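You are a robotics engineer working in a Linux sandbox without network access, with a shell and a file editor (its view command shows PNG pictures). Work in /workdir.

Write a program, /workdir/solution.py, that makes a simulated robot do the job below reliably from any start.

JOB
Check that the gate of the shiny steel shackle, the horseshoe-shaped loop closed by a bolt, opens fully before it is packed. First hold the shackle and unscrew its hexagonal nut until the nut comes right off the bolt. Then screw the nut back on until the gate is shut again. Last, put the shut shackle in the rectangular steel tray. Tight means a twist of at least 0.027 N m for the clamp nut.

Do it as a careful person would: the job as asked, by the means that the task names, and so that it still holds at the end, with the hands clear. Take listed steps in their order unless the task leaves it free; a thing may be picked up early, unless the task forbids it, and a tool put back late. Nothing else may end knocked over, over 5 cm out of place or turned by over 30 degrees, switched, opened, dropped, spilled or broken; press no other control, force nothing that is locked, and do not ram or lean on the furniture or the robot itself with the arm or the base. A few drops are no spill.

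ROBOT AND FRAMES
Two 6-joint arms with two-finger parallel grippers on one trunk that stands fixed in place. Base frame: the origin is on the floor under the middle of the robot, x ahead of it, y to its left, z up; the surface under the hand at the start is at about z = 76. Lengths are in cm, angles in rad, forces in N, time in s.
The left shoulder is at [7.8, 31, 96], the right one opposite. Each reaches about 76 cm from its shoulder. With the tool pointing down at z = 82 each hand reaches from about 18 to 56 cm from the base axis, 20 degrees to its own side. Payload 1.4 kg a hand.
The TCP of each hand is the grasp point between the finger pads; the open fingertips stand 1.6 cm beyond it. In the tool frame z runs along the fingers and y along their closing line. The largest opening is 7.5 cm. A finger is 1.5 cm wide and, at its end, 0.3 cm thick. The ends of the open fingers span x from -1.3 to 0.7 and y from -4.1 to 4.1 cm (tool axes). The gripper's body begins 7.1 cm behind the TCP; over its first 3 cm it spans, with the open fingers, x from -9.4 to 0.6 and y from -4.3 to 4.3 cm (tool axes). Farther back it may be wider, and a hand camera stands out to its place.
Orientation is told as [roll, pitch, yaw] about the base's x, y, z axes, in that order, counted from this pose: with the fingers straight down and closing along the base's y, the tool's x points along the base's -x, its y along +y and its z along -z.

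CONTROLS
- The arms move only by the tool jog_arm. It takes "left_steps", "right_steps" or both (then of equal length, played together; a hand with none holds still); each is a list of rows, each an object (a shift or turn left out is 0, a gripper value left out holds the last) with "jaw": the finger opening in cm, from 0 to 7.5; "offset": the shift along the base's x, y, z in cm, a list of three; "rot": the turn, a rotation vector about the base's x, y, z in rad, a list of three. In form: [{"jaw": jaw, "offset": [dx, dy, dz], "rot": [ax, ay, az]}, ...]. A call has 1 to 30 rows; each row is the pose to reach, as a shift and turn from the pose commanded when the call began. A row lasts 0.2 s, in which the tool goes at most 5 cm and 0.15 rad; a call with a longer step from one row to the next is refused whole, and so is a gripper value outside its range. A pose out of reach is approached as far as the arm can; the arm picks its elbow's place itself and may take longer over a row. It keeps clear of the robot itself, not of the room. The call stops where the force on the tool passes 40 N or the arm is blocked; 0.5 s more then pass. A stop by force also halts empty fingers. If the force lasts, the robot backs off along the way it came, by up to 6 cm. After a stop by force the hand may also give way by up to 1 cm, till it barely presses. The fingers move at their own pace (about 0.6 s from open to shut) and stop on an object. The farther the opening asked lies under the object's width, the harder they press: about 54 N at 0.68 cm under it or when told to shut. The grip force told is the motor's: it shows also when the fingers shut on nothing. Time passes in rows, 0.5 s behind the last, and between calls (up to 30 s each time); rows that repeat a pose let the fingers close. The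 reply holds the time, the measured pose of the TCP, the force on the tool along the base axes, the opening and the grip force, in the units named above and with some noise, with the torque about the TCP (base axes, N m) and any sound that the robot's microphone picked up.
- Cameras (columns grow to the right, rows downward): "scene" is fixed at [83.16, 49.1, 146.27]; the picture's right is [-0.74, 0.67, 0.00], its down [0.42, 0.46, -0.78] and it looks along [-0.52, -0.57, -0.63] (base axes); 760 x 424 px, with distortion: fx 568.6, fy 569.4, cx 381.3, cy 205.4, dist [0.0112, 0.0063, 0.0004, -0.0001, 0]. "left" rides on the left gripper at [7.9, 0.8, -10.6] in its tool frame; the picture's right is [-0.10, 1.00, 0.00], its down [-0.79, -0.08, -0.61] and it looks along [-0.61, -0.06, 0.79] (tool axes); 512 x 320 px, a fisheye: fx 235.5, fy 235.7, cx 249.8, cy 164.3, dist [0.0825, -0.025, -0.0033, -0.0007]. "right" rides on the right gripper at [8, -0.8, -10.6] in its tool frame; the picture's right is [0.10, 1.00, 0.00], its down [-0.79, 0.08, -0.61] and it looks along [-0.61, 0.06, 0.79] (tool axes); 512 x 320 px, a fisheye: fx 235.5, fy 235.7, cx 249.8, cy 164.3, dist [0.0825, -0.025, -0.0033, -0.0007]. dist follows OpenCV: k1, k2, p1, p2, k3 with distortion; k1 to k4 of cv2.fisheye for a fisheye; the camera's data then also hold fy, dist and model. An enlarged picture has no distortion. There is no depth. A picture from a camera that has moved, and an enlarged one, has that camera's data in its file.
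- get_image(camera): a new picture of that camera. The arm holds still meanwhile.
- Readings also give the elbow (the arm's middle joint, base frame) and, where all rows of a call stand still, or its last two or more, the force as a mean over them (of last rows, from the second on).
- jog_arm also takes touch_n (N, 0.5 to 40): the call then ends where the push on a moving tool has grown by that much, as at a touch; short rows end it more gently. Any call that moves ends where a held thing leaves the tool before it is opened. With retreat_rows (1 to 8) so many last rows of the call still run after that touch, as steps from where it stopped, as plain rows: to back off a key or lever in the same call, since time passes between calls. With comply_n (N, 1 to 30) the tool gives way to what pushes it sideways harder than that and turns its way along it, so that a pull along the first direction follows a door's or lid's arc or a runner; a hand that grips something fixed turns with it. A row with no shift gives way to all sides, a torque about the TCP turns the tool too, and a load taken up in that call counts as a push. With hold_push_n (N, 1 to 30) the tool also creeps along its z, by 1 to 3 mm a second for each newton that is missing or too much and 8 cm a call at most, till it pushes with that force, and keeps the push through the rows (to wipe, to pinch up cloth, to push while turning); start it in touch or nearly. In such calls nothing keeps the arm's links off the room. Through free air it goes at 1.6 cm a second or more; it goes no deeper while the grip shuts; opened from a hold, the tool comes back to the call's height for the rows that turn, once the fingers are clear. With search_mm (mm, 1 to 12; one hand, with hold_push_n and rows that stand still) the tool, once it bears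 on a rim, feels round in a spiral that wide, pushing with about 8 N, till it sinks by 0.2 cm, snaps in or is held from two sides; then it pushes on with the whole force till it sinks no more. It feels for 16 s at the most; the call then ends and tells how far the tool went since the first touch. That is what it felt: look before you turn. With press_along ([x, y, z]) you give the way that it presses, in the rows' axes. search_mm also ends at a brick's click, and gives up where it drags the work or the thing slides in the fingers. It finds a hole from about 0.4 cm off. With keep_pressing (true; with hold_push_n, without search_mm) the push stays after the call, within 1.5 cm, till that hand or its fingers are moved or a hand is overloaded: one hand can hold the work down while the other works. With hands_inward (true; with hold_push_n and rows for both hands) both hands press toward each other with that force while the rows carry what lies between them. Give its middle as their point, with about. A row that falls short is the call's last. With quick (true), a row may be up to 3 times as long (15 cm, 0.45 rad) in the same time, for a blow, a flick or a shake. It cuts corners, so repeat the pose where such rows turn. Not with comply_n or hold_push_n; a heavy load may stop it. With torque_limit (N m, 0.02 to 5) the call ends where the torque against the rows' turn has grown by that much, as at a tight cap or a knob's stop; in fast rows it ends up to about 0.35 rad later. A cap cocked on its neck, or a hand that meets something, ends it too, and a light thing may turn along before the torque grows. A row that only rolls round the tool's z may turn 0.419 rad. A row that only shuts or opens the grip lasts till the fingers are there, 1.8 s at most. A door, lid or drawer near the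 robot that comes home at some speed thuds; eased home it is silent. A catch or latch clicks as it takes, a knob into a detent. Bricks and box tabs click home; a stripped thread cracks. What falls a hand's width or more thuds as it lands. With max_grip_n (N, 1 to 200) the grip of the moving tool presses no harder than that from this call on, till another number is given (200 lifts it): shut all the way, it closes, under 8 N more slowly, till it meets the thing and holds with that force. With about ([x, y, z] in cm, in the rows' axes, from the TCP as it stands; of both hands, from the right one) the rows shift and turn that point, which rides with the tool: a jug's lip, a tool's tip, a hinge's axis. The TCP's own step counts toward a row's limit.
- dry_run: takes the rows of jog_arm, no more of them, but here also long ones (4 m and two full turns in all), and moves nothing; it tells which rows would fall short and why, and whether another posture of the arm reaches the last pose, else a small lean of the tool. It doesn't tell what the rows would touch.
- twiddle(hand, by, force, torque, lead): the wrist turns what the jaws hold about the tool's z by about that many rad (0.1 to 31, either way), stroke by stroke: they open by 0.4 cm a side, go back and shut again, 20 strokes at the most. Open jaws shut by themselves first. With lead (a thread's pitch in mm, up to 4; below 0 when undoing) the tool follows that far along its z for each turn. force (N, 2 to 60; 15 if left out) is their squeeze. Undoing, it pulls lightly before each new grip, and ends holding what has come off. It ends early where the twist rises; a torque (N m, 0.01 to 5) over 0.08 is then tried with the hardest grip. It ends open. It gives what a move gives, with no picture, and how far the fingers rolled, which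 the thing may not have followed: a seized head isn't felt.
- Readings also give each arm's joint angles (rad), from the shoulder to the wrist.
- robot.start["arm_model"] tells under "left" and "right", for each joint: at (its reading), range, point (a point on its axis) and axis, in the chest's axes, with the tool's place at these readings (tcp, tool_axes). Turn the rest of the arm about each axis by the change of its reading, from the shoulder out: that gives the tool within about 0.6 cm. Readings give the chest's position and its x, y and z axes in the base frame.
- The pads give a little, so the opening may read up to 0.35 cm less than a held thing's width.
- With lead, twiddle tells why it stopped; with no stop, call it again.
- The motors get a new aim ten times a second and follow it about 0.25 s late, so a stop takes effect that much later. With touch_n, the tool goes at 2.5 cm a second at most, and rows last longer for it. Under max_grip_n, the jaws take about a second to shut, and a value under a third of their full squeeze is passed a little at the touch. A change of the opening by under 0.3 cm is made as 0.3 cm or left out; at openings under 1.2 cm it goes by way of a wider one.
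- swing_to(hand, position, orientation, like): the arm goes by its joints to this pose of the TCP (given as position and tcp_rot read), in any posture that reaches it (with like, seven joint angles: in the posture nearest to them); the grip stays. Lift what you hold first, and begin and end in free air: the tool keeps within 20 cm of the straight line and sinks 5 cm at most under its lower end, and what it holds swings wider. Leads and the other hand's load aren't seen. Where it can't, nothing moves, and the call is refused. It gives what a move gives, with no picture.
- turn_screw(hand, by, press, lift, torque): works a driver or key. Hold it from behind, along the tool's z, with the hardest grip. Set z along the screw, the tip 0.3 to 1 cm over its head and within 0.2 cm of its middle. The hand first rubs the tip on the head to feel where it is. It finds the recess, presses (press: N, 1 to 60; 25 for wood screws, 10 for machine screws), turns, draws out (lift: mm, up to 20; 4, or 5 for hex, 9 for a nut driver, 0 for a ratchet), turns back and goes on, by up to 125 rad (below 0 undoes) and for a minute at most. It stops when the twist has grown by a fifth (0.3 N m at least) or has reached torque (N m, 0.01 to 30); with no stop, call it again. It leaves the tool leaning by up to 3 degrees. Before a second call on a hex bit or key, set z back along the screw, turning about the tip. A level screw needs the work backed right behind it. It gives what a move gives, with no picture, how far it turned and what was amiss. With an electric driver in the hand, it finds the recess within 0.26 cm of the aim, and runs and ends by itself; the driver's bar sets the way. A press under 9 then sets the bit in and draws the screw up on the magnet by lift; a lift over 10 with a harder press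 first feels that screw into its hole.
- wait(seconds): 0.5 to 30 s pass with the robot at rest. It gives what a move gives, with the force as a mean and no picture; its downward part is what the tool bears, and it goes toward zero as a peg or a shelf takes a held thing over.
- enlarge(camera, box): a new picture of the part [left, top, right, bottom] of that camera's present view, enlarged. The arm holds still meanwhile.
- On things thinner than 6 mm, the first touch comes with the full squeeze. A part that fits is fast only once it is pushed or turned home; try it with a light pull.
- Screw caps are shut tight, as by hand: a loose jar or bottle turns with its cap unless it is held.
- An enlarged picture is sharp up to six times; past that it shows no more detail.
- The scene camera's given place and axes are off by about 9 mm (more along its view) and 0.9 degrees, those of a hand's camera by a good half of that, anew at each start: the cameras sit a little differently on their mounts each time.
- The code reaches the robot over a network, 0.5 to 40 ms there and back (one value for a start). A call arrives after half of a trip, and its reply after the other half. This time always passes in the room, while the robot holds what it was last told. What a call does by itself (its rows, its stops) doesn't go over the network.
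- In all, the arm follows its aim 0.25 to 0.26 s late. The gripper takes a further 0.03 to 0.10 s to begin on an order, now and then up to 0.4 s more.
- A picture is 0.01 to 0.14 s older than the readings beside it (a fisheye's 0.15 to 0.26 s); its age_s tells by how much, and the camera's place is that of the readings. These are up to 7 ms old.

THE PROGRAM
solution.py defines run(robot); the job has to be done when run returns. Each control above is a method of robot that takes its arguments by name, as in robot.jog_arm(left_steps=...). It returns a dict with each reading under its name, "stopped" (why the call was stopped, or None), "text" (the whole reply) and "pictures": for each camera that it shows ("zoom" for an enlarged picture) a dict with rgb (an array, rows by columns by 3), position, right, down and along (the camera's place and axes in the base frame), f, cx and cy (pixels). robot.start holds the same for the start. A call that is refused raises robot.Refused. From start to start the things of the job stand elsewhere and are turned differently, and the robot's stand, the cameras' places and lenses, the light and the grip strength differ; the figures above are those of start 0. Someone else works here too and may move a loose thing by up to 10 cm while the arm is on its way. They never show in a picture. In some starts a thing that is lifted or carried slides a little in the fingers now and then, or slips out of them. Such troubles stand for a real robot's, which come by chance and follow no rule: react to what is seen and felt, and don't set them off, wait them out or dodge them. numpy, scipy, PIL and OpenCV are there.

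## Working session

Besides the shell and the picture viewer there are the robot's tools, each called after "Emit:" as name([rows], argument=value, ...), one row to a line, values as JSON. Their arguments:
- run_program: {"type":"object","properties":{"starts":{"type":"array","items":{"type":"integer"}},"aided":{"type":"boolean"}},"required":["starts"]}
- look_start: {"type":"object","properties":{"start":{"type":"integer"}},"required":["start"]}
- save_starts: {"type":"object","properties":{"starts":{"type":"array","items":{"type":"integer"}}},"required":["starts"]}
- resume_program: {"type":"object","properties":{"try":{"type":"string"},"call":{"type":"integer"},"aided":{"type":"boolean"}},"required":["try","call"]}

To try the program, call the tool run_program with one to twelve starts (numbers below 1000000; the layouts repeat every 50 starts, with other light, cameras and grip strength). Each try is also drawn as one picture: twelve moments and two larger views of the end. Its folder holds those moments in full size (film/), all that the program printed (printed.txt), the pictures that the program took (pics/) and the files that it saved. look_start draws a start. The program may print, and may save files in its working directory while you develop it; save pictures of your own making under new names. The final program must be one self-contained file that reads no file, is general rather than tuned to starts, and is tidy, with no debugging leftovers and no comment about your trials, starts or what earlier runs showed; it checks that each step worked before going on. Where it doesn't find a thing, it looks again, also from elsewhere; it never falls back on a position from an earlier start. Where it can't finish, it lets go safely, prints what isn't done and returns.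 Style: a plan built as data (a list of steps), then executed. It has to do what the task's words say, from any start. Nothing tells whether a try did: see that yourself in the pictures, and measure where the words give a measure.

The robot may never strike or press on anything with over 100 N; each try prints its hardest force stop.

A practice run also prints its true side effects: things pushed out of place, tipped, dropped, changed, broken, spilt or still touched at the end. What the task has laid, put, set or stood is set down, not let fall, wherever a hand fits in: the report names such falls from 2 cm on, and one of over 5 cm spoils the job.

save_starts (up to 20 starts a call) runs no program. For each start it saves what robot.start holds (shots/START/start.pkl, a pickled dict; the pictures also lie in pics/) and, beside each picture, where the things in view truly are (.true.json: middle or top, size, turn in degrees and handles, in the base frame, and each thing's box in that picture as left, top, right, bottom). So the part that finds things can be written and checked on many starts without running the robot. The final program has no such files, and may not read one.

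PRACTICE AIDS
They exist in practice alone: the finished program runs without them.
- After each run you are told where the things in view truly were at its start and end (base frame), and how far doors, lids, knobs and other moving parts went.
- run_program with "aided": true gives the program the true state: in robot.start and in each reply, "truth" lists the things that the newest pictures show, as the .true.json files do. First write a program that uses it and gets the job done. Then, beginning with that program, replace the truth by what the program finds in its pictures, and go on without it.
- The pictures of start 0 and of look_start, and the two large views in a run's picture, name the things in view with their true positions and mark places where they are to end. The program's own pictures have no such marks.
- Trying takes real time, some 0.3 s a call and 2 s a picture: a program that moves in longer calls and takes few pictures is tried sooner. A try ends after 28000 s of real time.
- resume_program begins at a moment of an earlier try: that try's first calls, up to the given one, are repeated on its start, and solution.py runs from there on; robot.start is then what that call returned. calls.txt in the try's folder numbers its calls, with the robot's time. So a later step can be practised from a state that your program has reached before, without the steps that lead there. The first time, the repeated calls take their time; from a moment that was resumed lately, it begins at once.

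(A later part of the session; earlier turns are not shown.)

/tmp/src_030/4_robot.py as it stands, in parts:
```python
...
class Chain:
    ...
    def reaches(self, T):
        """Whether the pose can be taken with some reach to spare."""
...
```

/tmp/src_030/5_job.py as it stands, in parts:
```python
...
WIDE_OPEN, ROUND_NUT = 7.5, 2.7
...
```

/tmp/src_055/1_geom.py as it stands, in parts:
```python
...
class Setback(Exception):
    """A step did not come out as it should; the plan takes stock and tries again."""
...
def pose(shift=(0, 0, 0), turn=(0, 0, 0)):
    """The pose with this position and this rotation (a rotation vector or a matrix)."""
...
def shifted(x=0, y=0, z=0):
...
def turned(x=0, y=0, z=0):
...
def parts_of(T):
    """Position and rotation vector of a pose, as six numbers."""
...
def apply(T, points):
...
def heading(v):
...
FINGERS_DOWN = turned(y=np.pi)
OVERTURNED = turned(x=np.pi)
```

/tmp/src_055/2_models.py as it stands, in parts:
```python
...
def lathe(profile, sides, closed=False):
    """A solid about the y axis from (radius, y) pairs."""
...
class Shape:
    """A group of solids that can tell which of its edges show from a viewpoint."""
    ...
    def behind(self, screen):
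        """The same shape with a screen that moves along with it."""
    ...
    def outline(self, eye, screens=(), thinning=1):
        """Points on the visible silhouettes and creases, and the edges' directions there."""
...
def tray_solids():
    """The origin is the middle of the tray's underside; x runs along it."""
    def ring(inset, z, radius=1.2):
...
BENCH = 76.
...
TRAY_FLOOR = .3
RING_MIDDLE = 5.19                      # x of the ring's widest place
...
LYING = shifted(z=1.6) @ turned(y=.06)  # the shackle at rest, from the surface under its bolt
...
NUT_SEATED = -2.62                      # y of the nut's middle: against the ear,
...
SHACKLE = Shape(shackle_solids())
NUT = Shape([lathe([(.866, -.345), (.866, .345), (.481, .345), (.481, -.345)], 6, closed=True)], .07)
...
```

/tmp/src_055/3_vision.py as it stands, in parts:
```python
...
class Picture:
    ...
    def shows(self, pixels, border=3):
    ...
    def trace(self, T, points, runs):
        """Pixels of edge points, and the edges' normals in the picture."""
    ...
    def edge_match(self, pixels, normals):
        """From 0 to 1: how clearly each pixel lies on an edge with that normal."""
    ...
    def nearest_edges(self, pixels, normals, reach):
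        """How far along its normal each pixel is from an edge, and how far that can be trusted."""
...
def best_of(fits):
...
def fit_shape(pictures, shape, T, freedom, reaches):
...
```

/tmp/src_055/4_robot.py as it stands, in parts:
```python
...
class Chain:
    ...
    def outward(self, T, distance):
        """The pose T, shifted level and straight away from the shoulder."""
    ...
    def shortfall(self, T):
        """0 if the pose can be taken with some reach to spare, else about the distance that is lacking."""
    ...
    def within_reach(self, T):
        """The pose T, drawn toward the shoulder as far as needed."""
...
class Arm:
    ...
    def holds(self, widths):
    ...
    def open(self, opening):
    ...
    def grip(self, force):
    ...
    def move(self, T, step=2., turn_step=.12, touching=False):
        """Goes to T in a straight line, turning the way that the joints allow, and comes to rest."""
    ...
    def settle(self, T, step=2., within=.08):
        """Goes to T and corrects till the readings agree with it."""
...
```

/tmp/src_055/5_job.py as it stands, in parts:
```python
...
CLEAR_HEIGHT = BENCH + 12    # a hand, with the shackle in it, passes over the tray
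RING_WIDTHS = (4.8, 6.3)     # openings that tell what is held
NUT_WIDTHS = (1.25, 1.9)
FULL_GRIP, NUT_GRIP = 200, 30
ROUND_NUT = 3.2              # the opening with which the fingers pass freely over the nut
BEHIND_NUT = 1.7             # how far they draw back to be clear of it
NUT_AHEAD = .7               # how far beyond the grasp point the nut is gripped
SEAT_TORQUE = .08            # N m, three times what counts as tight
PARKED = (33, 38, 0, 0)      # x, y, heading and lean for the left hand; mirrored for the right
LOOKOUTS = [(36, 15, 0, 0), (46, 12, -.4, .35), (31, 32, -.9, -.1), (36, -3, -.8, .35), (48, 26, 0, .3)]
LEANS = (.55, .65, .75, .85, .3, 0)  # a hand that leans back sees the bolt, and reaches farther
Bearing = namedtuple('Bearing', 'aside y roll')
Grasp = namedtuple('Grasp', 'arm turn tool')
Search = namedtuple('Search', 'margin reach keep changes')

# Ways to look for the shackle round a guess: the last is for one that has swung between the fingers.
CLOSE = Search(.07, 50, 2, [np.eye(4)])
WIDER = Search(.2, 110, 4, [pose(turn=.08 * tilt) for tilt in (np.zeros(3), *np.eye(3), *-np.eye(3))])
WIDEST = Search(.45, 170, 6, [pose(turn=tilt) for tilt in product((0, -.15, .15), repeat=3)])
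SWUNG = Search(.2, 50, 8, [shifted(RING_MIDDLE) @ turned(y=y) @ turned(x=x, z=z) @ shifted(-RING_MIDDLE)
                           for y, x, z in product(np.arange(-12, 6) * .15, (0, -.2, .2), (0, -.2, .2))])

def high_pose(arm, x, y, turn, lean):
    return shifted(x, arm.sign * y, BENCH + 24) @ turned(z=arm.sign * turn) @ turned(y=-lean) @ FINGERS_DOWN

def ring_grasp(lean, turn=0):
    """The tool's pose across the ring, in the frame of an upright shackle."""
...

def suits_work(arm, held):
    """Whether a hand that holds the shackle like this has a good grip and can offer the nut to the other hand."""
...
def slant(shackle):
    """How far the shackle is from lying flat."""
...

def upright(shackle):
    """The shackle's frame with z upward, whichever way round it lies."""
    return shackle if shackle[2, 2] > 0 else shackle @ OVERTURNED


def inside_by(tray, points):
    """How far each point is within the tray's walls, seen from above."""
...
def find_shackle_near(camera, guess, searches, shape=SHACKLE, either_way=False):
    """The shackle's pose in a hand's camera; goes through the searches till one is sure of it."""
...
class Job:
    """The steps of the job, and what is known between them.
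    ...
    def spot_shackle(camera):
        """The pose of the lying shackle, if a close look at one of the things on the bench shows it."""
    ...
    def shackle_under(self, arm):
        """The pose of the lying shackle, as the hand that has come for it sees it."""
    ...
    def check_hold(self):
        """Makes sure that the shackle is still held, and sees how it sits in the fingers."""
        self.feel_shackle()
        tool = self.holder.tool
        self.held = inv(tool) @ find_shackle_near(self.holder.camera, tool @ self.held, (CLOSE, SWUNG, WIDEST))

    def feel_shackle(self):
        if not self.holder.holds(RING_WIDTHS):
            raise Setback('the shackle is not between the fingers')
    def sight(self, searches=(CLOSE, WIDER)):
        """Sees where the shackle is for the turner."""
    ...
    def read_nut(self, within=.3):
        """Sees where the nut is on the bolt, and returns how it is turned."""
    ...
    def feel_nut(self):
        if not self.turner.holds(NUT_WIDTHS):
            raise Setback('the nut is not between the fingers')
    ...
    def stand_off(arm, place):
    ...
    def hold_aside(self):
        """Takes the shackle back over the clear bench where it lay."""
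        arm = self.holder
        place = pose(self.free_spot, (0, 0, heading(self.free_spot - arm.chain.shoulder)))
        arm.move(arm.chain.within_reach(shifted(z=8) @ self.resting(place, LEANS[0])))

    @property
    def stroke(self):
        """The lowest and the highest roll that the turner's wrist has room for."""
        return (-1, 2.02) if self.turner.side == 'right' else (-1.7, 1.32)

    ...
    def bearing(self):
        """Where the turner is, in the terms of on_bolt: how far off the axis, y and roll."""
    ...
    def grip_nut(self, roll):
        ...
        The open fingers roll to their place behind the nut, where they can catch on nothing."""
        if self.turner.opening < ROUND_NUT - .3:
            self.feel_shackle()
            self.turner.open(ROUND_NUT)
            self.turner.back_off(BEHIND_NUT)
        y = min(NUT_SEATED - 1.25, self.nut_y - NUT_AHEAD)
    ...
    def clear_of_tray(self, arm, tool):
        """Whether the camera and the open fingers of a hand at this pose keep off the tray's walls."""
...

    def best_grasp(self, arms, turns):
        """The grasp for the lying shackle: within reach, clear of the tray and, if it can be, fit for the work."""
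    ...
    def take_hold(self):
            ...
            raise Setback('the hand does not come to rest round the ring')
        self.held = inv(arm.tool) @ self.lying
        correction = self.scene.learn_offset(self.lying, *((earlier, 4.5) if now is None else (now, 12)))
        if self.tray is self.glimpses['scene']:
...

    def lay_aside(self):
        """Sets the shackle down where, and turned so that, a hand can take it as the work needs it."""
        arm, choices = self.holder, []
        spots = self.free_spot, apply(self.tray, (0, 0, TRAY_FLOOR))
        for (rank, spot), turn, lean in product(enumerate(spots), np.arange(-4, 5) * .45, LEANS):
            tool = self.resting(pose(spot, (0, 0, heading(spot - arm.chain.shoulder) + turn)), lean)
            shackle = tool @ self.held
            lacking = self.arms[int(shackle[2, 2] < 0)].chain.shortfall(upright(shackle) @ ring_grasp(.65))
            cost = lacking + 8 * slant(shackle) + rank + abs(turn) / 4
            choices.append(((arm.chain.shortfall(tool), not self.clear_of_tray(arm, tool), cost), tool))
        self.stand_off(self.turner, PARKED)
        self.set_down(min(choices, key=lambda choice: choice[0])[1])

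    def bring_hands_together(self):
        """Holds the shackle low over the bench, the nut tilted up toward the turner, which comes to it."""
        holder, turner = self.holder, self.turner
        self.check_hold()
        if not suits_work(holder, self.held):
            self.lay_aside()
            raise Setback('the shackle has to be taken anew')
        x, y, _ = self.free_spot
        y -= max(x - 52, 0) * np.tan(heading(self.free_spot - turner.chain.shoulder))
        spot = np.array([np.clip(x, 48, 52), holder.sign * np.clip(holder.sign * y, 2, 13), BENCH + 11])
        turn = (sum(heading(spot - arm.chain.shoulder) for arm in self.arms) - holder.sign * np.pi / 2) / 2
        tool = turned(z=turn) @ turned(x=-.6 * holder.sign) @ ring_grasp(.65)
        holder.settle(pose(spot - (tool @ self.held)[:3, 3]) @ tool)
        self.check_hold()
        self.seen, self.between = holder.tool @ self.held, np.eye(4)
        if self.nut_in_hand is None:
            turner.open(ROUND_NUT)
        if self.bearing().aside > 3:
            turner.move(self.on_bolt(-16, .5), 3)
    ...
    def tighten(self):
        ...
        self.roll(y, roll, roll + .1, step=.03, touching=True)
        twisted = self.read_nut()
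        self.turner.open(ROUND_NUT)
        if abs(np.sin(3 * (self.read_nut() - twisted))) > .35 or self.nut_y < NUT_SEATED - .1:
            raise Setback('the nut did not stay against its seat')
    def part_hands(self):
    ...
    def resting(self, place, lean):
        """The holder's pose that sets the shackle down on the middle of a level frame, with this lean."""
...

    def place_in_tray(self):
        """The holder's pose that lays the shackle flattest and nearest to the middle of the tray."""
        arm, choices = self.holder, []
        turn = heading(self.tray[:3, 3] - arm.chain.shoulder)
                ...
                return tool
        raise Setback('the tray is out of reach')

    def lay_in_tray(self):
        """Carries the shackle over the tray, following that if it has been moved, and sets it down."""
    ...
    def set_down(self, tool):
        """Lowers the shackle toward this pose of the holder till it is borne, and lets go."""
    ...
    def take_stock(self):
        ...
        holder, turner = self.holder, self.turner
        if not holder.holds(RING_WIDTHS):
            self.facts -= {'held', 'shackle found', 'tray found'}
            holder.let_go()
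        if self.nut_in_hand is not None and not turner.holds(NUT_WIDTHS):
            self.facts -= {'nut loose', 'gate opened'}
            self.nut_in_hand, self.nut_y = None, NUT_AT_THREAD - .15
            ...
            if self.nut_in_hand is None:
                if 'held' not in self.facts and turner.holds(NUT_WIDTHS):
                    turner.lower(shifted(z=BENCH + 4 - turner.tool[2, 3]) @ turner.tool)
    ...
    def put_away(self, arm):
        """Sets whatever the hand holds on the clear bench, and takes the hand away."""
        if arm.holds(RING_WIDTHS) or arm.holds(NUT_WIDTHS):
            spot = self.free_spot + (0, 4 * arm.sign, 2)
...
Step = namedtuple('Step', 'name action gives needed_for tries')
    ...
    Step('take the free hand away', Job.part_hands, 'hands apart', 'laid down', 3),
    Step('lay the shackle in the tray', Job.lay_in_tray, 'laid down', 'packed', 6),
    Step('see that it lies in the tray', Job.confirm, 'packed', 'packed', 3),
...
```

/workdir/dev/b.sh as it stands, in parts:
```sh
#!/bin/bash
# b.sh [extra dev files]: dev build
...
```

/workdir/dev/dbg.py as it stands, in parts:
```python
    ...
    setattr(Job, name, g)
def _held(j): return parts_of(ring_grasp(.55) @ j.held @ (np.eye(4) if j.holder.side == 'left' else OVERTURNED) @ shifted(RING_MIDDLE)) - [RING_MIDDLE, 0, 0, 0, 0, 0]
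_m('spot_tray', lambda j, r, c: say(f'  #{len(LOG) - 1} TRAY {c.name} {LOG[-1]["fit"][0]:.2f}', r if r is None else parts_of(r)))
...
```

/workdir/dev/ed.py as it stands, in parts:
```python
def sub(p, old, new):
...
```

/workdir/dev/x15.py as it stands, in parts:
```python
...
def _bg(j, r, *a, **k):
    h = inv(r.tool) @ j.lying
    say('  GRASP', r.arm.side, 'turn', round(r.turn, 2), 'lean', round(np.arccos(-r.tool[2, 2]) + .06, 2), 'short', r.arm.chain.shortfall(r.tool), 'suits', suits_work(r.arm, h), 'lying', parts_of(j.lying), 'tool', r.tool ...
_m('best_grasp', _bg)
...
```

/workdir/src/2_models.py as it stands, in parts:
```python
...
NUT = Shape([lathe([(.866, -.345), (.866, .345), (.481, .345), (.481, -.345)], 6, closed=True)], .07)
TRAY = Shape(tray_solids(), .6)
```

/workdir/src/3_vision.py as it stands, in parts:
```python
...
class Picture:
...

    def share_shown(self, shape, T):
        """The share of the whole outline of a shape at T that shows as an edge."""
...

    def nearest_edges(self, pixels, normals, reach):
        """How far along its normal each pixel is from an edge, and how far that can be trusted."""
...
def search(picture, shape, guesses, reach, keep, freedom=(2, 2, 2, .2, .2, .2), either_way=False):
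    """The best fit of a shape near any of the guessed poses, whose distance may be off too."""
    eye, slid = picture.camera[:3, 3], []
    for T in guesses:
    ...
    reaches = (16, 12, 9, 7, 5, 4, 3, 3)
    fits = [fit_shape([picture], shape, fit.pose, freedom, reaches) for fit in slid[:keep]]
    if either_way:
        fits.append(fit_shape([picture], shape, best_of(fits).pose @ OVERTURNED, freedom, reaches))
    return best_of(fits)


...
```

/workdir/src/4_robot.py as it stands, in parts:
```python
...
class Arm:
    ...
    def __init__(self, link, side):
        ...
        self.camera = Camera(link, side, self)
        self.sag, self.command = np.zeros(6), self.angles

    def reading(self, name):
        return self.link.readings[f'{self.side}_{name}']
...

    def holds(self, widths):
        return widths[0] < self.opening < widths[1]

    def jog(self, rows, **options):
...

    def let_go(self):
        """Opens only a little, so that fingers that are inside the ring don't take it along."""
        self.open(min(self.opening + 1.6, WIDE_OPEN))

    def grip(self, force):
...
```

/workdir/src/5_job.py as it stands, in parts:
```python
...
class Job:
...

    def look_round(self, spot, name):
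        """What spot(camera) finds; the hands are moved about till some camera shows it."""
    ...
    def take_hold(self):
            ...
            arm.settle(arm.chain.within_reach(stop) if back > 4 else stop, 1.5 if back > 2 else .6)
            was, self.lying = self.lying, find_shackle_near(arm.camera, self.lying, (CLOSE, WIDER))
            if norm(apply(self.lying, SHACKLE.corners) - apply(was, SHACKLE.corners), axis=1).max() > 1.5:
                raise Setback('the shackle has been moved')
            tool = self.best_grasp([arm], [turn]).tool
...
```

Emit:
save_starts(starts=[43,93,143,193,243,293,343,393,443,493,543,593])

```text
shots/43: start.pkl, pics/000_scene.true.json, pics/000_right.true.json, pics/000_left.true.json
shots/93: start.pkl, pics/000_scene.true.json, pics/000_right.true.json, pics/000_left.true.json
shots/143: start.pkl, pics/000_scene.true.json, pics/000_right.true.json, pics/000_left.true.json
shots/193: start.pkl, pics/000_scene.true.json, pics/000_right.true.json, pics/000_left.true.json
shots/243: start.pkl, pics/000_scene.true.json, pics/000_right.true.json, pics/000_left.true.json
shots/293: start.pkl, pics/000_scene.true.json, pics/000_right.true.json, pics/000_left.true.json
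shots/343: start.pkl, pics/000_scene.true.json, pics/000_right.true.json, pics/000_left.true.json
shots/393: start.pkl, pics/000_scene.true.json, pics/000_right.true.json, pics/000_left.true.json
shots/443: start.pkl, pics/000_scene.true.json, pics/000_right.true.json, pics/000_left.true.json
shots/493: start.pkl, pics/000_scene.true.json, pics/000_right.true.json, pics/000_left.true.json
shots/543: start.pkl, pics/000_scene.true.json, pics/000_right.true.json, pics/000_left.true.json
shots/593: start.pkl, pics/000_scene.true.json, pics/000_right.true.json, pics/000_left.true.json
```

```bash
cd /workdir/dev; python3 - <<'E'
import cv2
from mont import mont
S=range(43,600,50)
mont([cv2.imread(f'../shots/{s}/pics/000_scene.png')[...,::-1] for s in S],'../pics/m.png',4,380,[str(s) for s in S])
im=cv2.imread('../pics/m.png'); import numpy as np
cv2.imwrite('../pics/m.png',im[im.max((1,2))>0])
E
```

```text
(no output)
```

View /workdir/pics/m.png

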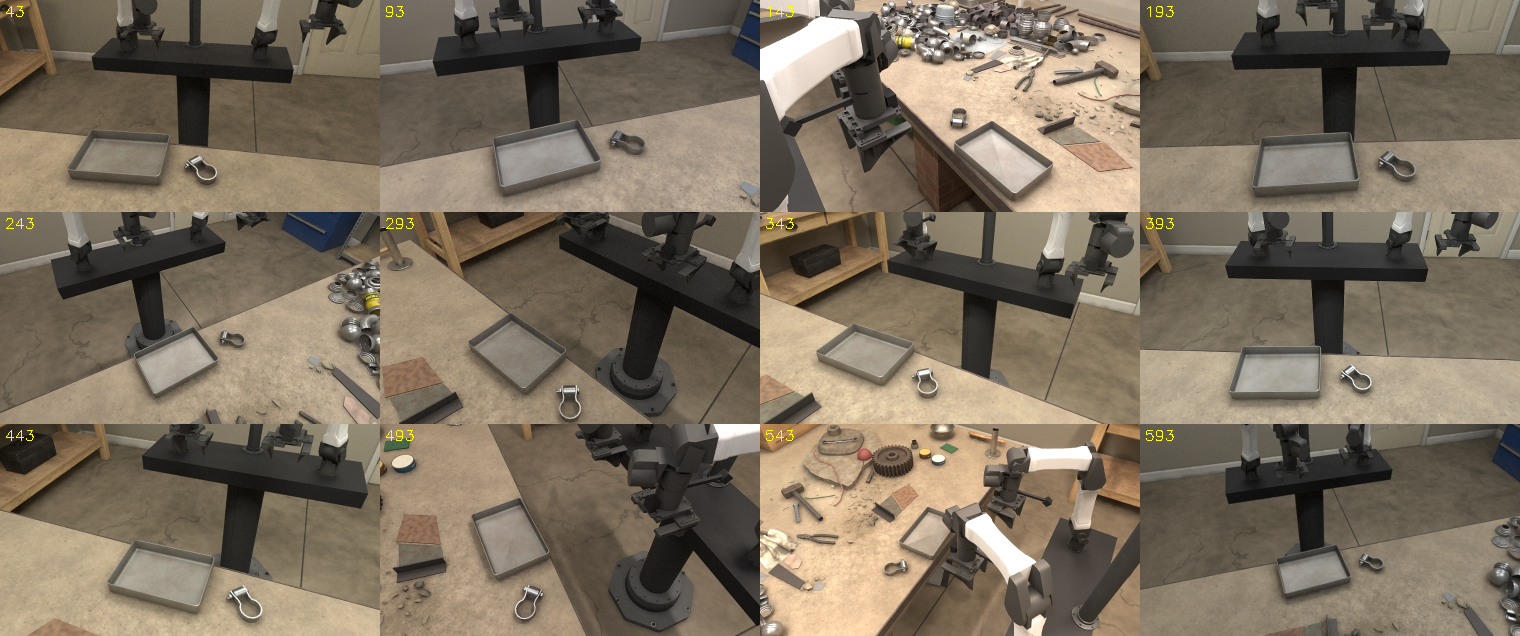

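```bash
cd /workdir/dev; cat > e16.py <<'E'
from ed import *
# ---- which side the nut is on
sub(M, '''TRAY = Shape(tray_solids(), .6)
''', '''TRAY = Shape(tray_solids(), .6)
BOLT_END = Shape([lathe([(.336, -3.709), (.439, -3.606), (.439, -3)], 20)], .05).behind(
    np.concatenate([SHACKLE.triangles, apply(shifted(y=NUT_SEATED), NUT.triangles)]))
''')
between(V, "    def share_shown(self, shape, T):", "    def nearest_edges(", '''    def matches(self, shape, T, slack):
        """For each point in view of the outline of a shape at T: how clearly an edge shows within slack pixels."""
        pixels, normals = self.trace(T, *self.outline(shape, T))
        if not len(pixels):
            return np.zeros(0)
        around = pixels + np.multiply.outer(np.arange(-slack, slack + 1), normals)
        return self.edge_match(around, normals).max(0)[self.shows(pixels)]

    def share_shown(self, shape, T):
        """The share of the whole outline of a shape at T that shows as an edge."""
        return self.matches(shape, T, 1).sum() / max(len(shape.outline(apply(inv(T), self.camera[:3, 3]))[0]), 1)

''')
sub(V, '''    """The best fit of a shape near any of the guessed poses, whose distance may be off too."""
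''', '''    """The best fit of the shackle near any of the guessed poses, whose distance may be off too.

    If it may lie either way up, the end of the bolt decides: the rest looks much the same from both sides."""
''')
sub(V, '''    fits = [fit_shape([picture], shape, fit.pose, freedom, reaches) for fit in slid[:keep]]
    if either_way:
        fits.append(fit_shape([picture], shape, best_of(fits).pose @ OVERTURNED, freedom, reaches))
    return best_of(fits)
''', '''    fit = best_of(fit_shape([picture], shape, fit.pose, freedom, reaches) for fit in slid[:keep])
    if not either_way:
        return fit
    T = max(fit.pose, fit.pose @ OVERTURNED, key=lambda at: (picture.matches(BOLT_END, at, 2) - .35).sum())
    return fit_shape([picture], shape, T, freedom, reaches[3:])
''')

# ---- holds
sub(R, '''        self.sag, self.command = np.zeros(6), self.angles
''', '''        self.sag, self.command = np.zeros(6), self.angles
        self.hold = None  # the Hold that the hand has, or is about to take
''')
sub(R, '''    def holds(self, widths):
        return widths[0] < self.opening < widths[1]
''', '''    @property
    def holding(self):
        return self.hold is not None and self.hold.widths[0] < self.opening < self.hold.widths[1]
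''')
sub(R, '''    def let_go(self):
        """Opens only a little, so that fingers that are inside the ring don't take it along."""
        self.open(min(self.opening + 1.6, WIDE_OPEN))
''', '''    def open_for(self, hold):
        self.hold = hold
        self.open(hold.opening)

    def let_go(self):
        """Opens only a little, so that fingers that are inside the ring don't take it along."""
        if self.hold is not None:
            self.open(min(self.opening + 2.2, self.hold.opening))
''')
sub(J, '''RING_WIDTHS = (4.8, 6.3)     # openings that tell what is held
NUT_WIDTHS = (1.25, 1.9)
''', '')
sub(J, '''ROUND_NUT = 3.2              # the opening with which the fingers pass freely over the nut
BEHIND_NUT = 1.7             # how far they draw back to be clear of it
NUT_AHEAD = .7               # how far beyond the grasp point the nut is gripped
''', '''NUT_AHEAD = .7               # how far beyond the grasp point the nut is gripped
BEHIND_NUT = 1.7             # how far the fingers draw back to be clear of it
''')
sub(J, '''Grasp = namedtuple('Grasp', 'arm turn tool')
Search = namedtuple('Search', 'margin reach keep changes')

# Ways to look for the shackle round a guess: the last is for one that has swung between the fingers.
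''', '''Grasp = namedtuple('Grasp', 'arm hold tool')
Hold = namedtuple('Hold', 'place turn opening widths')
Search = namedtuple('Search', 'margin reach keep changes')

# Ways to grip: where on the shackle, how turned, how far open before, and the openings that tell that it is held.
ON_NUT = Hold((0, NUT_SEATED, 0), np.pi / 2, 3.2, (1.25, 1.9))
ON_BOLT = Hold((0, -.5, 0), 0, WIDE_OPEN, (5.9, 6.6))
ACROSS_RING = [Hold((RING_MIDDLE, 0, 0), turn, WIDE_OPEN, (4.8, 6.3)) for turn in (0, np.pi)]
ON_WALL = [Hold(tuple(apply(pose((5.38, 0, 0), (0, 0, a)), (2.64, .4 * way, .1))), a + way * np.pi / 2, 2.6, (.15, 1.1))
           for a, way in product(np.arange(-3.5, 4) * .409, (1, -1))]

# Ways to look for the shackle round a guess.
''')
between(J, "SWUNG = Search(", "def high_pose(", '''

def swung(hold):
    """The search for a shackle that has swung between the fingers."""
    pivot = pose(hold.place, (0, 0, hold.turn))
    return Search(.2, 50, 8, [pivot @ turned(y=y) @ turned(x=x, z=z) @ inv(pivot)
                              for y, x, z in product(np.arange(-12, 13) * .15, (0, -.2, .2), (0, -.2, .2))])


''')
between(J, "def ring_grasp(", "def suits_work(", '''def hand_at(frame, lean):
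    """The tool's pose for a grip at the origin of a frame, from the side to which its z points."""
    return frame @ shifted(-.44, 0, .75) @ turned(y=-lean) @ FINGERS_DOWN


def hand_on(shackle, hold, lean):
    """The tool's pose for a hold on the lying shackle."""
    return hand_at(upright(shackle @ pose(hold.place, (0, 0, hold.turn))), lean)


''')
sub(J, '''def upright(shackle):
    """The shackle's frame with z upward, whichever way round it lies."""
    return shackle if shackle[2, 2] > 0 else shackle @ OVERTURNED
''', '''def upright(frame):
    """The frame with its z upward, whichever way round it lies."""
    return frame if frame[2, 2] > 0 else frame @ OVERTURNED
''')
sub(J, '''        tool = self.holder.tool
        self.held = inv(tool) @ find_shackle_near(self.holder.camera, tool @ self.held, (CLOSE, SWUNG, WIDEST))
''', '''        arm = self.holder
        self.held = inv(arm.tool) @ find_shackle_near(arm.camera, arm.tool @ self.held, (CLOSE, swung(arm.hold), WIDEST))
''')
sub(J, "if not self.holder.holds(RING_WIDTHS):", "if not self.holder.holding:")
sub(J, "if not self.turner.holds(NUT_WIDTHS):", "if not self.turner.holding:")
sub(J, '''        if self.turner.opening < ROUND_NUT - .3:
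            self.feel_shackle()
            self.turner.open(ROUND_NUT)
''', '''        if self.turner.opening < ON_NUT.opening - .3:
            self.feel_shackle()
            self.turner.open_for(ON_NUT)
''')
between(J, "    def best_grasp(", "        self.held = inv(arm.tool) @ self.lying\n", '''    def best_grasp(self, arms, holds):
        """The grasp for the lying shackle: within reach, clear of the tray and, if it can be, fit for the work.

        A pinch on the ring's wall is the last resort; it can be made with the arm stretched straight out."""
        def drawbacks(grasp):
            arm, hold, tool = grasp
            unfit = not suits_work(arm, inv(tool) @ self.lying)
            return arm.chain.shortfall(tool), not self.clear_of_tray(arm, tool), unfit, hold in ON_WALL, hold.turn != 0
        grasps = [Grasp(arm, hold, hand_on(self.lying, hold, lean)) for lean, hold, arm in product(LEANS, holds, arms)]
        faultless = (grasp for grasp in grasps if grasp.hold in ACROSS_RING and not any(drawbacks(grasp)))
        return next(faultless, None) or min(grasps, key=drawbacks)

    def reach_out(self, arm, hold, tool):
        """Brings the hand near the shackle, and returns the hold that is the best by what it sees there."""
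        for _ in range(3):
            arm.open_for(hold)
            arm.move(arm.chain.within_reach(shifted(z=3) @ tool @ shifted(z=-10)), 3)
            self.lying = self.shackle_under(arm)
            _, hold, tool = self.best_grasp([arm], ACROSS_RING + ON_WALL)
            if hold == arm.hold:
                break
        return arm.hold

    def take_hold(self):
        """Picks the shackle up by its ring."""
        grasp = self.best_grasp(self.arms if self.nut_in_hand is None else [self.holder], ACROSS_RING + ON_WALL)
        arm, self.turner = self.arms if grasp.arm is self.arms[0] else self.arms[::-1]
        self.holder = arm
        earlier = self.spot_shackle(self.scene)
        hold = self.reach_out(*grasp)
        now = self.spot_shackle(self.scene)
        tool = self.best_grasp([arm], [hold]).tool
        for back in (6, 3, 1.2, 0, 0, 0, 0, 0):
            stop = tool @ shifted(z=-back)
            arm.settle(arm.chain.within_reach(stop) if back > 4 else stop, 1.5 if back > 2 else .6)
            was = apply(upright(self.lying), SHACKLE.corners)
            self.lying = find_shackle_near(arm.camera, self.lying, (CLOSE, WIDER), either_way=back > 2)
            if norm(apply(upright(self.lying), SHACKLE.corners) - was, axis=1).max() > 1.5:
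                raise Setback('the shackle has been moved')
            tool = self.best_grasp([arm], [hold]).tool
            if norm((tool - arm.tool)[:3, 3]) < .28:
                break
        else:
            raise Setback('the hand does not come to rest at the ring')
''')
between(J, "    def lay_aside(self):", "        x, y, _ = self.free_spot\n", '''    def lay_aside(self):
        """Sets the shackle down where, and turned so that, a hand can take it as the work needs it."""
        arm, choices = self.holder, []
        nearer = arm.chain.outward(pose(self.free_spot), -4)[:3, 3]
        spots = self.free_spot, nearer, apply(self.tray, (0, 0, TRAY_FLOOR))
        for (rank, spot), turn, lean in product(enumerate(spots), np.arange(-6, 7) * .3, LEANS):
            tool = self.resting(pose(spot, (0, 0, heading(spot - arm.chain.shoulder) + turn)), lean)
            shackle = tool @ self.held
            on_wall = np.abs(inside_by(self.tray, apply(shackle, SHACKLE.corners))).min() < 1.5
            lacking = self.arms[int(shackle[2, 2] < 0)].chain.shortfall(hand_on(shackle, ACROSS_RING[0], .65))
            cost = lacking + 8 * slant(shackle) + rank / 2 + abs(turn) / 4
            choices.append(((arm.chain.shortfall(tool), on_wall or not self.clear_of_tray(arm, tool), cost), tool))
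        self.stand_off(self.turner, PARKED)
        self.set_down(min(choices, key=lambda choice: choice[0])[1])

    def need_good_hold(self):
        self.check_hold()
        if not suits_work(self.holder, self.held):
            self.lay_aside()
            raise Setback('the shackle has to be taken anew')

    def bring_hands_together(self):
        """Holds the shackle low over the bench, the nut tilted up toward the turner, which comes to it."""
        holder, turner = self.holder, self.turner
        self.need_good_hold()
''')
sub(J, "tool = turned(z=turn) @ turned(x=-.6 * holder.sign) @ ring_grasp(.65)", "tool = hand_at(turned(z=turn) @ turned(x=-.6 * holder.sign), .65)")
sub(J, '''        if self.nut_in_hand is None:
            turner.open(ROUND_NUT)
        if self.bearing()''', '''        if self.nut_in_hand is None:
            turner.open_for(ON_NUT)
        if self.bearing()''')
sub(J, '''        twisted = self.read_nut()
        self.turner.open(ROUND_NUT)
''', '''        twisted = self.read_nut()
        self.turner.let_go()
''')
sub(J, '''    def place_in_tray(self):
        """The holder's pose that lays the shackle flattest and nearest to the middle of the tray."""
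''', '''    def place_in_tray(self):
        """The holder's pose that lays the shackle flattest and nearest to the middle of the tray."""
''')
sub(J, '''        raise Setback('the tray is out of reach')

''', '''        self.facts.discard('tray in reach')
        raise Setback('the tray is out of reach')

    def bring_within_reach(self):
        """Changes hands if the holder cannot reach into the tray and the other arm is nearer to it."""
        try:
            self.place_in_tray()
        except Setback:
            if self.holder.sign * self.tray[1, 3] > 0:
                raise
            self.hand_over()

    def hand_over(self):
        """The holder turns the shackle's free face to the other hand, which takes it by the ends of the bolt."""
        def grasp():
            return hand_at(self.seen @ pose(ON_BOLT.place) @ (OVERTURNED if giver.sign > 0 else np.eye(4)), .65)

        giver, taker = self.holder, self.turner
        self.need_good_hold()
        spot = np.array([np.clip(self.free_spot[0], 48, 58), 0, BENCH + 14])
        tool = hand_at(turned(y=.6) @ turned(x=-giver.sign * np.pi / 2), .65)
        giver.settle(pose(spot - (tool @ self.held)[:3, 3]) @ tool)
        self.check_hold()
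        self.seen, self.between = giver.tool @ self.held, np.eye(4)
        taker.open_for(ON_BOLT)
        taker.move(grasp() @ shifted(z=-14), 3)
        self.facts.discard('hands apart')
        taker.move(grasp() @ shifted(z=-9))
        self.sight((WIDER, WIDEST))
        for back in (5, 3, 2, 1, 0, 0, 0, 0, 0):
            taker.settle(grasp() @ shifted(z=-back), .6)
            self.sight()
            if norm((grasp() - taker.tool)[:3, 3]) < .22:
                break
        else:
            raise Setback('the hand does not come to rest round the bolt')
        taker.grip(FULL_GRIP)
        if not taker.holding:
            raise Setback('the bolt is not between the fingers')
        self.sight()
        self.holder, self.turner, self.held = taker, giver, inv(taker.tool) @ self.seen
        giver.let_go()
        self.part_hands()
        self.facts.add('hands apart')
        self.check_hold()

''')
sub(J, '''        self.feel_shackle()
        arm.open(WIDE_OPEN)
        self.facts.discard('held')
''', '''        self.feel_shackle()
        arm.let_go()
        self.facts.discard('held')
''')
between(J, "        if not holder.holds(RING_WIDTHS):\n", "            self.facts -= {'nut loose'", '''        if not holder.holding:
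            self.facts -= {'held', 'shackle found', 'tray found', 'tray in reach'}
            holder.let_go()
        if self.nut_in_hand is not None and not turner.holding:
''')
sub(J, "if 'held' not in self.facts and turner.holds(NUT_WIDTHS):", "if 'held' not in self.facts and turner.holding:")
sub(J, '''                turner.open(ROUND_NUT)
''', '''                turner.let_go()
''')
sub(J, "if arm.holds(RING_WIDTHS) or arm.holds(NUT_WIDTHS):", "if arm.holding:")
sub(J, '''    Step('lay the shackle in the tray',''', '''    Step('have it in a hand that reaches the tray', Job.bring_within_reach, 'tray in reach', 'laid down', 5),
    Step('lay the shackle in the tray',''')
sub(D, "def _held(j): return parts_of(ring_grasp(.55) @ j.held @ (np.eye(4) if j.holder.side == 'left' else OVERTURNED) @ shifted(RING_MIDDLE)) - [RING_MIDDLE, 0, 0, 0, 0, 0]",
 "def _held(j): return parts_of(upright(hand_at(np.eye(4), .55) @ j.held @ pose(j.holder.hold.place, (0, 0, j.holder.hold.turn))))")
sub('x15.py', "'turn', round(r.turn, 2)", "np.array(r.hold.place), round(r.hold.turn, 2)")
E
python3 e16.py && grep -n "ROUND_NUT\|_WIDTHS\|ring_grasp\|SWUNG\|holds(" ../src/*.py; grep -n "def slant" -A4 ../src/5_job.py
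```

```text
61:def slant(shackle):
62-    """How far the shackle is from lying flat."""
63-    return abs(shackle[2, 0] - LYING[2, 0])
64-
65-
```

```bash
cd /workdir/dev; cat > e17.py <<'E'
from ed import *
sub(J, "(2.64, .4 * way, .1)", "(2.64, .4 * way, 0)")
sub(J, "    return abs(shackle[2, 0] - LYING[2, 0])", "    return norm(shackle[2, :2] - LYING[2, :2])")
between(J, "        grasps = [Grasp(", "    def reach_out(", '''        return min((Grasp(arm, hold, hand_on(self.lying, hold, lean))
                    for lean, hold, arm in product(LEANS, holds, arms)), key=drawbacks)

''')
between(J, "            was = apply(upright(self.lying)", "                raise Setback('the shackle has been moved')", '''            was, self.lying = self.lying, find_shackle_near(arm.camera, self.lying, (CLOSE, WIDER))
            if norm(apply(self.lying, SHACKLE.corners) - apply(was, SHACKLE.corners), axis=1).max() > 1.5:
''')
E
python3 e17.py; echo "short()" > x17.py; ./b.sh x15.py x10.py x17.py; awk 'length>120' ../src/*.py
```

```text
        self.held = inv(arm.tool) @ find_shackle_near(arm.camera, arm.tool @ self.held, (CLOSE, swung(arm.hold), WIDEST))
```

Emit:
run_program(starts=[43,143,293])

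```text
start 43: the program ran to its end; ended at 284 s after 200 calls; force stops 0; side effects: none; picture: runs/059_start43/film.png
truly, at the start (base frame, cm): gate clamp middle [68.5, 12.1, 77.4], turned 45.0 degrees; steel tray middle [66.6, -11.6, 78.0], turned 93.0 degrees
truly, at the end (base frame, cm): gate clamp middle [67.8, -11.8, 77.8], turned 16.0 degrees; steel tray middle [66.6, -11.6, 78.0], turned 93.0 degrees
truly, parts that move: pliers handle turns from 0 (shut) to 32 (open) degrees: 0 at the start, 0 to 0 on the way, 0 at the end
[54] Could not bring the free hand to the nut: the shackle has to be taken anew.
[97] Could not bring the free hand to the nut: the shackle has to be taken anew.
[200] real 362 cpu 86

start 143: the program ran to its end; ended at 316 s after 198 calls; force stops 0; side effects: none; picture: runs/059_start143/film.png
truly, at the start (base frame, cm): gate clamp middle [68.5, 12.1, 77.4], turned 45.0 degrees; steel tray middle [66.6, -11.6, 78.0], turned 93.0 degrees; clamp nut middle [67.8, 8.3, 77.6], turned 45.0 degrees
truly, at the end (base frame, cm): gate clamp middle [66.6, -12.3, 77.8], turned 16.0 degrees; steel tray middle [66.6, -11.6, 78.0], turned 93.0 degrees
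truly, parts that move: pliers handle turns from 0 (shut) to 32 (open) degrees: 0 at the start, 0 to 0 on the way, 0 at the end
[68] Could not bring the free hand to the nut: the shackle has to be taken anew.
[198] real 436 cpu 150

start 293: the program ran to its end; ended at 209 s after 148 calls; force stops 0; side effects: none; picture: runs/059_start293/film.png
truly, at the start (base frame, cm): gate clamp middle [68.5, 12.1, 77.4], turned 45.0 degrees; steel tray middle [66.6, -11.6, 78.0], turned 93.0 degrees
truly, at the end (base frame, cm): gate clamp middle [67.3, -10.9, 77.8], turned 17.0 degrees; steel tray middle [66.6, -11.6, 78.0], turned 93.0 degrees
truly, parts that move: pliers handle turns from 0 (shut) to 32 (open) degrees: 0 at the start, 0 to 0 on the way, 0 at the end
[51] Could not bring the free hand to the nut: the shackle has to be taken anew.
[148] real 266 cpu 58
```

```bash
cd /workdir/runs; grep -vE "Done:|SUITS|bearing" 059_start43/log.txt | sed 's/take_hold/TH/; s/bring_hands_together/BHT/; s/bring_within_reach/BWR/; s/look_round/LR/; s/   */ /g; s/ tool \[.*//' | cut -c1-150 | awk 'NR>6' | grep -vE "TH [0-9]+ 0\.[6-9]|BHT/(centre/)?sight" | head -120
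```

```text
[14 15.1] MOUNT 0.77 [ 0.072 -0.056 -0.365 -0.004 -0.004 0.003]
[15 17.5] STEP take hold of the shackle
[15 17.5] GRASP left [7.769 1.193 0. ] -0.96 lean 0.88 short 0.0 suits False lying [67.07 10.077 77.6 -0.019 0.048 0.794]
[17 17.5] #2 TH/spot_shackle 120 0.77 d [ 3.268 -0.505 1.06 -0.042 -0.009 0.793]
[20 28.2] #3 TH/reach_out/shackle_under 110 0.69 d [-1.111 -0.095 0.606 -0.043 0.034 0.023]
[20 28.2] GRASP left [7.769 1.193 0. ] -0.96 lean 0.9 short 0.0 suits False lying [66.381 9.24 78.261 -0.073 0.063 0.817]
[22 28.2] #4 TH/spot_shackle 120 0.76 d [ 3.277 -0.503 1.07 -0.042 -0.009 0.792]
[22 28.2] GRASP left [7.769 1.193 0. ] -0.96 lean 0.9 short 0.0 suits False lying [66.381 9.24 78.261 -0.073 0.063 0.817]
[26 36.9] GRASP left [7.769 1.193 0. ] -0.96 lean 0.88 short 0.0 suits False lying [66.019 9.543 78.148 -0.063 0.074 0.818]
[28 38.2] GRASP left [7.769 1.193 0. ] -0.96 lean 0.89 short 0.0 suits False lying [66.225 9.744 78.218 -0.068 0.069 0.824]
[32 41.3] GRASP left [7.769 1.193 0. ] -0.96 lean 0.89 short 0.0 suits False lying [66.199 9.888 78.216 -0.068 0.067 0.821]
[35 43.3] GRASP left [7.769 1.193 0. ] -0.96 lean 0.89 short 0.0 suits False lying [66.194 9.837 78.285 -0.063 0.069 0.819]
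[38 47.1] #9 TH/check_hold 50 0.69 d [ 0.432 -0.72 -0.117 -0.041 -0.022 0.111]
[38 47.1] HELD [-0.213 0.257 -0.025 0.015 0.257 0.112] 0.78 60.1
[38 47.1] STEP bring the free hand to the nut
[39 47.1] #10 BHT/need_good_hold/check_hold 50 0.70 d [-0.004 -0.008 -0.002 -0.002 0. -0.001]
[39 47.1] HELD [-0.205 0.247 -0.035 0.013 0.256 0.111] 0.78 60.1
[52 69.5] LOWER 8.0:-1.06/-2 6.5:-0.37/-3 5.0:0.53/0 4.0:0.33/-0 3.4:0.15/0 2.8:0.32/-0 2.2:0.24/-0 1.6:0.32/-0 1.0:0.54/1 0.4:0.54/-0 -0.2:0.82/2 -0.
[54 74.8] SETDOWN [62.938 11.952 77.659 -0.033 -0.029 0.498]
[54 74.8] Could not bring the free hand to the nut: the shackle has to be taken anew.
[57 80.0] STEP find the tray
[58 80.0] #11 TRAY scene 0.88 [ 67.231 -12.115 76. -0.01 -0.001 1.633]
[58 80.0] STEP find the shackle
[60 80.0] #12 find_shackle/LR/spot_shackle 120 0.79 d [ 3.354 -0.371 1.1 -0.024 -0.01 0.494]
[60 80.0] STEP take hold of the shackle
[60 80.0] GRASP left [7.097 2.045 0. ] -0.55 lean 0.77 short 0.0 suits False lying [63.814 12.098 77.6 -0.01 0.049 0.494]
[62 80.0] #13 TH/spot_shackle 120 0.79 d [ 3.356 -0.372 1.103 -0.025 -0.01 0.494]
[65 94.2] #14 TH/reach_out/shackle_under 110 0.71 d [-0.11 -0.566 0.483 -0.049 0.018 0.03 ]
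[65 94.2] GRASP left [7.097 2.045 0. ] -0.55 lean 0.78 short 0.0 suits False lying [64.008 11.558 78.086 -0.061 0.055 0.525]
[67 94.2] #15 TH/spot_shackle 120 0.78 d [ 3.343 -0.372 1.09 -0.025 -0.01 0.494]
[67 94.2] GRASP left [7.097 2.045 0. ] -0.55 lean 0.78 short 0.0 suits False lying [64.008 11.558 78.086 -0.061 0.055 0.525]
[70 102.3] GRASP left [7.097 2.045 0. ] -0.55 lean 0.78 short 0.0 suits False lying [63.912 11.931 78.071 -0.061 0.057 0.527]
[73 104.5] GRASP left [7.097 2.045 0. ] -0.55 lean 0.77 short 0.0 suits False lying [63.872 11.903 78.069 -0.06 0.058 0.526]
[75 106.2] GRASP left [7.097 2.045 0. ] -0.55 lean 0.78 short 0.0 suits False lying [63.885 12.037 78.041 -0.059 0.057 0.527]
[78 108.4] GRASP left [7.097 2.045 0. ] -0.55 lean 0.77 short 0.0 suits False lying [63.902 12.041 78.077 -0.058 0.058 0.529]
[81 112.2] #20 TH/check_hold 50 0.69 d [ 0.155 0.071 0.003 -0.016 -0.003 0.002]
[81 112.2] HELD [-0.135 0.178 -0.157 -0.01 0.19 0.003] 0.65 59.9
[81 112.2] STEP bring the free hand to the nut
[82 112.2] #21 BHT/need_good_hold/check_hold 50 0.69 d [-0.001 0.001 -0. -0. 0. 0. ]
[82 112.2] HELD [-0.137 0.179 -0.158 -0.01 0.19 0.003] 0.65 59.9
[95 132.3] LOWER 8.0:-1.00/-2 6.5:0.11/-1 5.0:0.68/1 4.0:0.06/0 3.4:-0.16/0 2.8:-0.11/0 2.2:-0.13/-0 1.6:-0.17/-1 1.0:-0.19/0 0.4:0.02/1 -0.2:0.76/0 -
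[97 137.6] SETDOWN [62.685 13.094 77.694 -0.054 -0.097 0.279]
[97 137.6] Could not bring the free hand to the nut: the shackle has to be taken anew.
[100 142.8] STEP find the tray
[101 142.8] #22 TRAY scene 0.88 [ 67.311 -12.165 76. -0.01 -0. 1.633]
[101 142.8] STEP find the shackle
[103 142.8] #23 find_shackle/LR/spot_shackle 120 0.80 d [ 2.639 -0.137 1.066 -0.01 -0.01 0.231]
[103 142.8] STEP take hold of the shackle
[103 142.8] GRASP left [5.19 0. 0. ] 0 lean 0.86 short 0.0 suits True lying [63.776 13.192 77.6 -0.003 0.05 0.231]
[105 142.8] #24 TH/spot_shackle 120 0.80 d [ 2.64 -0.137 1.067 -0.01 -0.01 0.23 ]
[108 156.8] #25 TH/reach_out/shackle_under 110 0.72 d [-0.114 -0.498 0.32 -0.059 -0.005 0.026]
[108 156.8] GRASP left [5.19 0. 0. ] 0 lean 0.87 short 0.0 suits True lying [63.795 12.683 77.924 -0.06 0.038 0.258]
[110 156.8] #26 TH/spot_shackle 120 0.72 d [ 2.907 -0.146 1.05 -0.01 -0.01 0.231]
[110 156.8] GRASP left [5.19 0. 0. ] 0 lean 0.87 short 0.0 suits True lying [63.795 12.683 77.924 -0.06 0.038 0.258]
[115 166.3] GRASP left [5.19 0. 0. ] 0 lean 0.86 short 0.0 suits True lying [63.739 13.108 77.978 -0.059 0.04 0.263]
[119 169.0] GRASP left [5.19 0. 0. ] 0 lean 0.86 short 0.0 suits True lying [63.658 13.137 77.896 -0.057 0.043 0.263]
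[121 170.7] GRASP left [5.19 0. 0. ] 0 lean 0.86 short 0.0 suits True lying [63.697 13.16 77.896 -0.058 0.04 0.261]
[123 172.2] GRASP left [5.19 0. 0. ] 0 lean 0.86 short 0.0 suits True lying [63.653 13.179 77.869 -0.057 0.041 0.261]
[126 176.5] #31 TH/check_hold 50 0.70 d [-0.005 -0.068 0.069 -0.002 -0.003 -0.01 ]
[126 176.5] HELD [-0.318 -0.014 -0.113 0.001 0.303 -0.008] 5.61 60.0
[126 176.5] STEP bring the free hand to the nut
[127 176.5] #32 BHT/need_good_hold/check_hold 50 0.70 d [-0.001 0.001 0.002 -0. -0.001 0. ]
[127 176.5] HELD [-0.317 -0.013 -0.107 0.001 0.302 -0.008] 5.61 60.0
[132 182.2] #33 BHT/check_hold 50 0.68 d [-0.008 0.002 -0.005 0.001 0.001 0.001]
[132 182.2] HELD [-0.327 -0.008 -0.112 0.002 0.303 -0.007] 5.61 60.5
[141 192.5] #37 read_nut/check_hold 50 0.66 d [ 0. 0.001 -0.001 -0.001 -0. 0.001]
[141 192.5] HELD [-0.326 -0.004 -0.11 0.001 0.302 -0.006] 5.61 59.8
[142 192.5] #38 NUT 0.53 [-0.002 -2.581 -0.007 -0. -0.008 -0. ]
[142 192.5] STEP take the free hand away
[144 199.1] STEP have it in a hand that reaches the tray
[145 199.1] #39 BWR/hand_over/need_good_hold/check_hold 50 0.68 d [ 0.004 0.001 -0.003 0.001 -0. -0.001]
[145 199.1] HELD [-0.323 -0.007 -0.113 0.002 0.302 -0.007] 5.61 59.8
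[148 215.0] #40 BWR/hand_over/check_hold 50 0.69 d [ 0.005 -0.001 0.002 -0.001 -0.001 0.001]
[148 215.0] HELD [-0.315 -0.005 -0.107 0.001 0.301 -0.007] 5.61 59.9
[152 222.1] #41 BWR/hand_over/sight 110 0.71 d [ 0.569 1.127 0.088 0.042 -0.022 0.004]
[155 226.1] #42 BWR/hand_over/sight 50 0.68 d [ 0.048 -0.096 -0.059 -0.002 -0.001 -0.001]
[157 227.8] #43 BWR/hand_over/sight 50 0.66 d [ 0.063 -0.013 0.007 -0. -0. 0. ]
[160 229.7] #44 BWR/hand_over/sight 50 0.68 d [ 0.023 -0.084 -0.031 -0.002 -0.001 0.002]
[165 233.1] #45 BWR/hand_over/sight 50 0.68 d [ 0.09 -0.028 -0.194 0.003 0.002 -0.002]
[168 235.1] #46 BWR/hand_over/sight 50 0.67 d [-0.075 -0.018 0.114 -0.001 -0.002 -0.002]
[170 236.9] #47 BWR/hand_over/sight 50 0.68 d [ 0.016 0.026 0.005 -0.002 -0.001 0.001]
[174 245.4] #48 BWR/hand_over/check_hold 50 0.67 d [ 0.002 -0. 0.002 0. 0. -0. ]
[174 245.4] HELD [-0.05 0.028 -0.191 0.002 0.098 0.003] 6.39 59.7
[174 245.4] STEP lay the shackle in the tray
[175 245.4] #49 lay_in_tray/check_hold 50 0.67 d [ 0. -0. 0. -0. 0. -0.]
[175 245.4] HELD [-0.049 0.028 -0.192 0.002 0.098 0.003] 6.39 59.7
[176 245.4] #50 TRAY left 0.42 None
[178 250.3] #51 lay_in_tray/check_hold 50 0.38 d [-0.017 0. 0.095 -0.012 0.007 -0.006]
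[179 250.3] #52 lay_in_tray/check_hold 50 0.66 d [ 0.091 -0.004 0.006 -0.013 1.67 0.009]
[179 250.3] HELD [-0.087 0.032 -0.282 -0.012 0.228 0.008] 6.35 59.7
[180 250.3] #53 TRAY scene 0.85 [ 67.02 -12.186 76. -0.001 0.012 1.627]
[194 275.0] LOWER 8.0:-0.82/-0 6.5:-0.23/0 5.0:0.29/0 4.0:-0.03/0 3.4:0.18/1 2.8:-0.00/-0 2.2:0.01/-0 1.6:-0.00/0 1.0:-0.10/0 0.4:-0.13/-0 -0.2:-0.01/
[196 280.3] SETDOWN [ 63.928 -13.545 78.039 3.083 0.452 -0.117]
[196 280.3] STEP see that it lies in the tray
[198 283.6] #54 TRAY scene 0.88 [ 67.127 -12.183 76. -0.008 0.009 1.63 ]
[200 283.6] #55 confirm/find_shackle/LR/spot_shackle 120 0.76 d [ 2.835 -0.073 1.353 3.095 0.451 0.014]
[200 283.6] real 362 cpu 86
```

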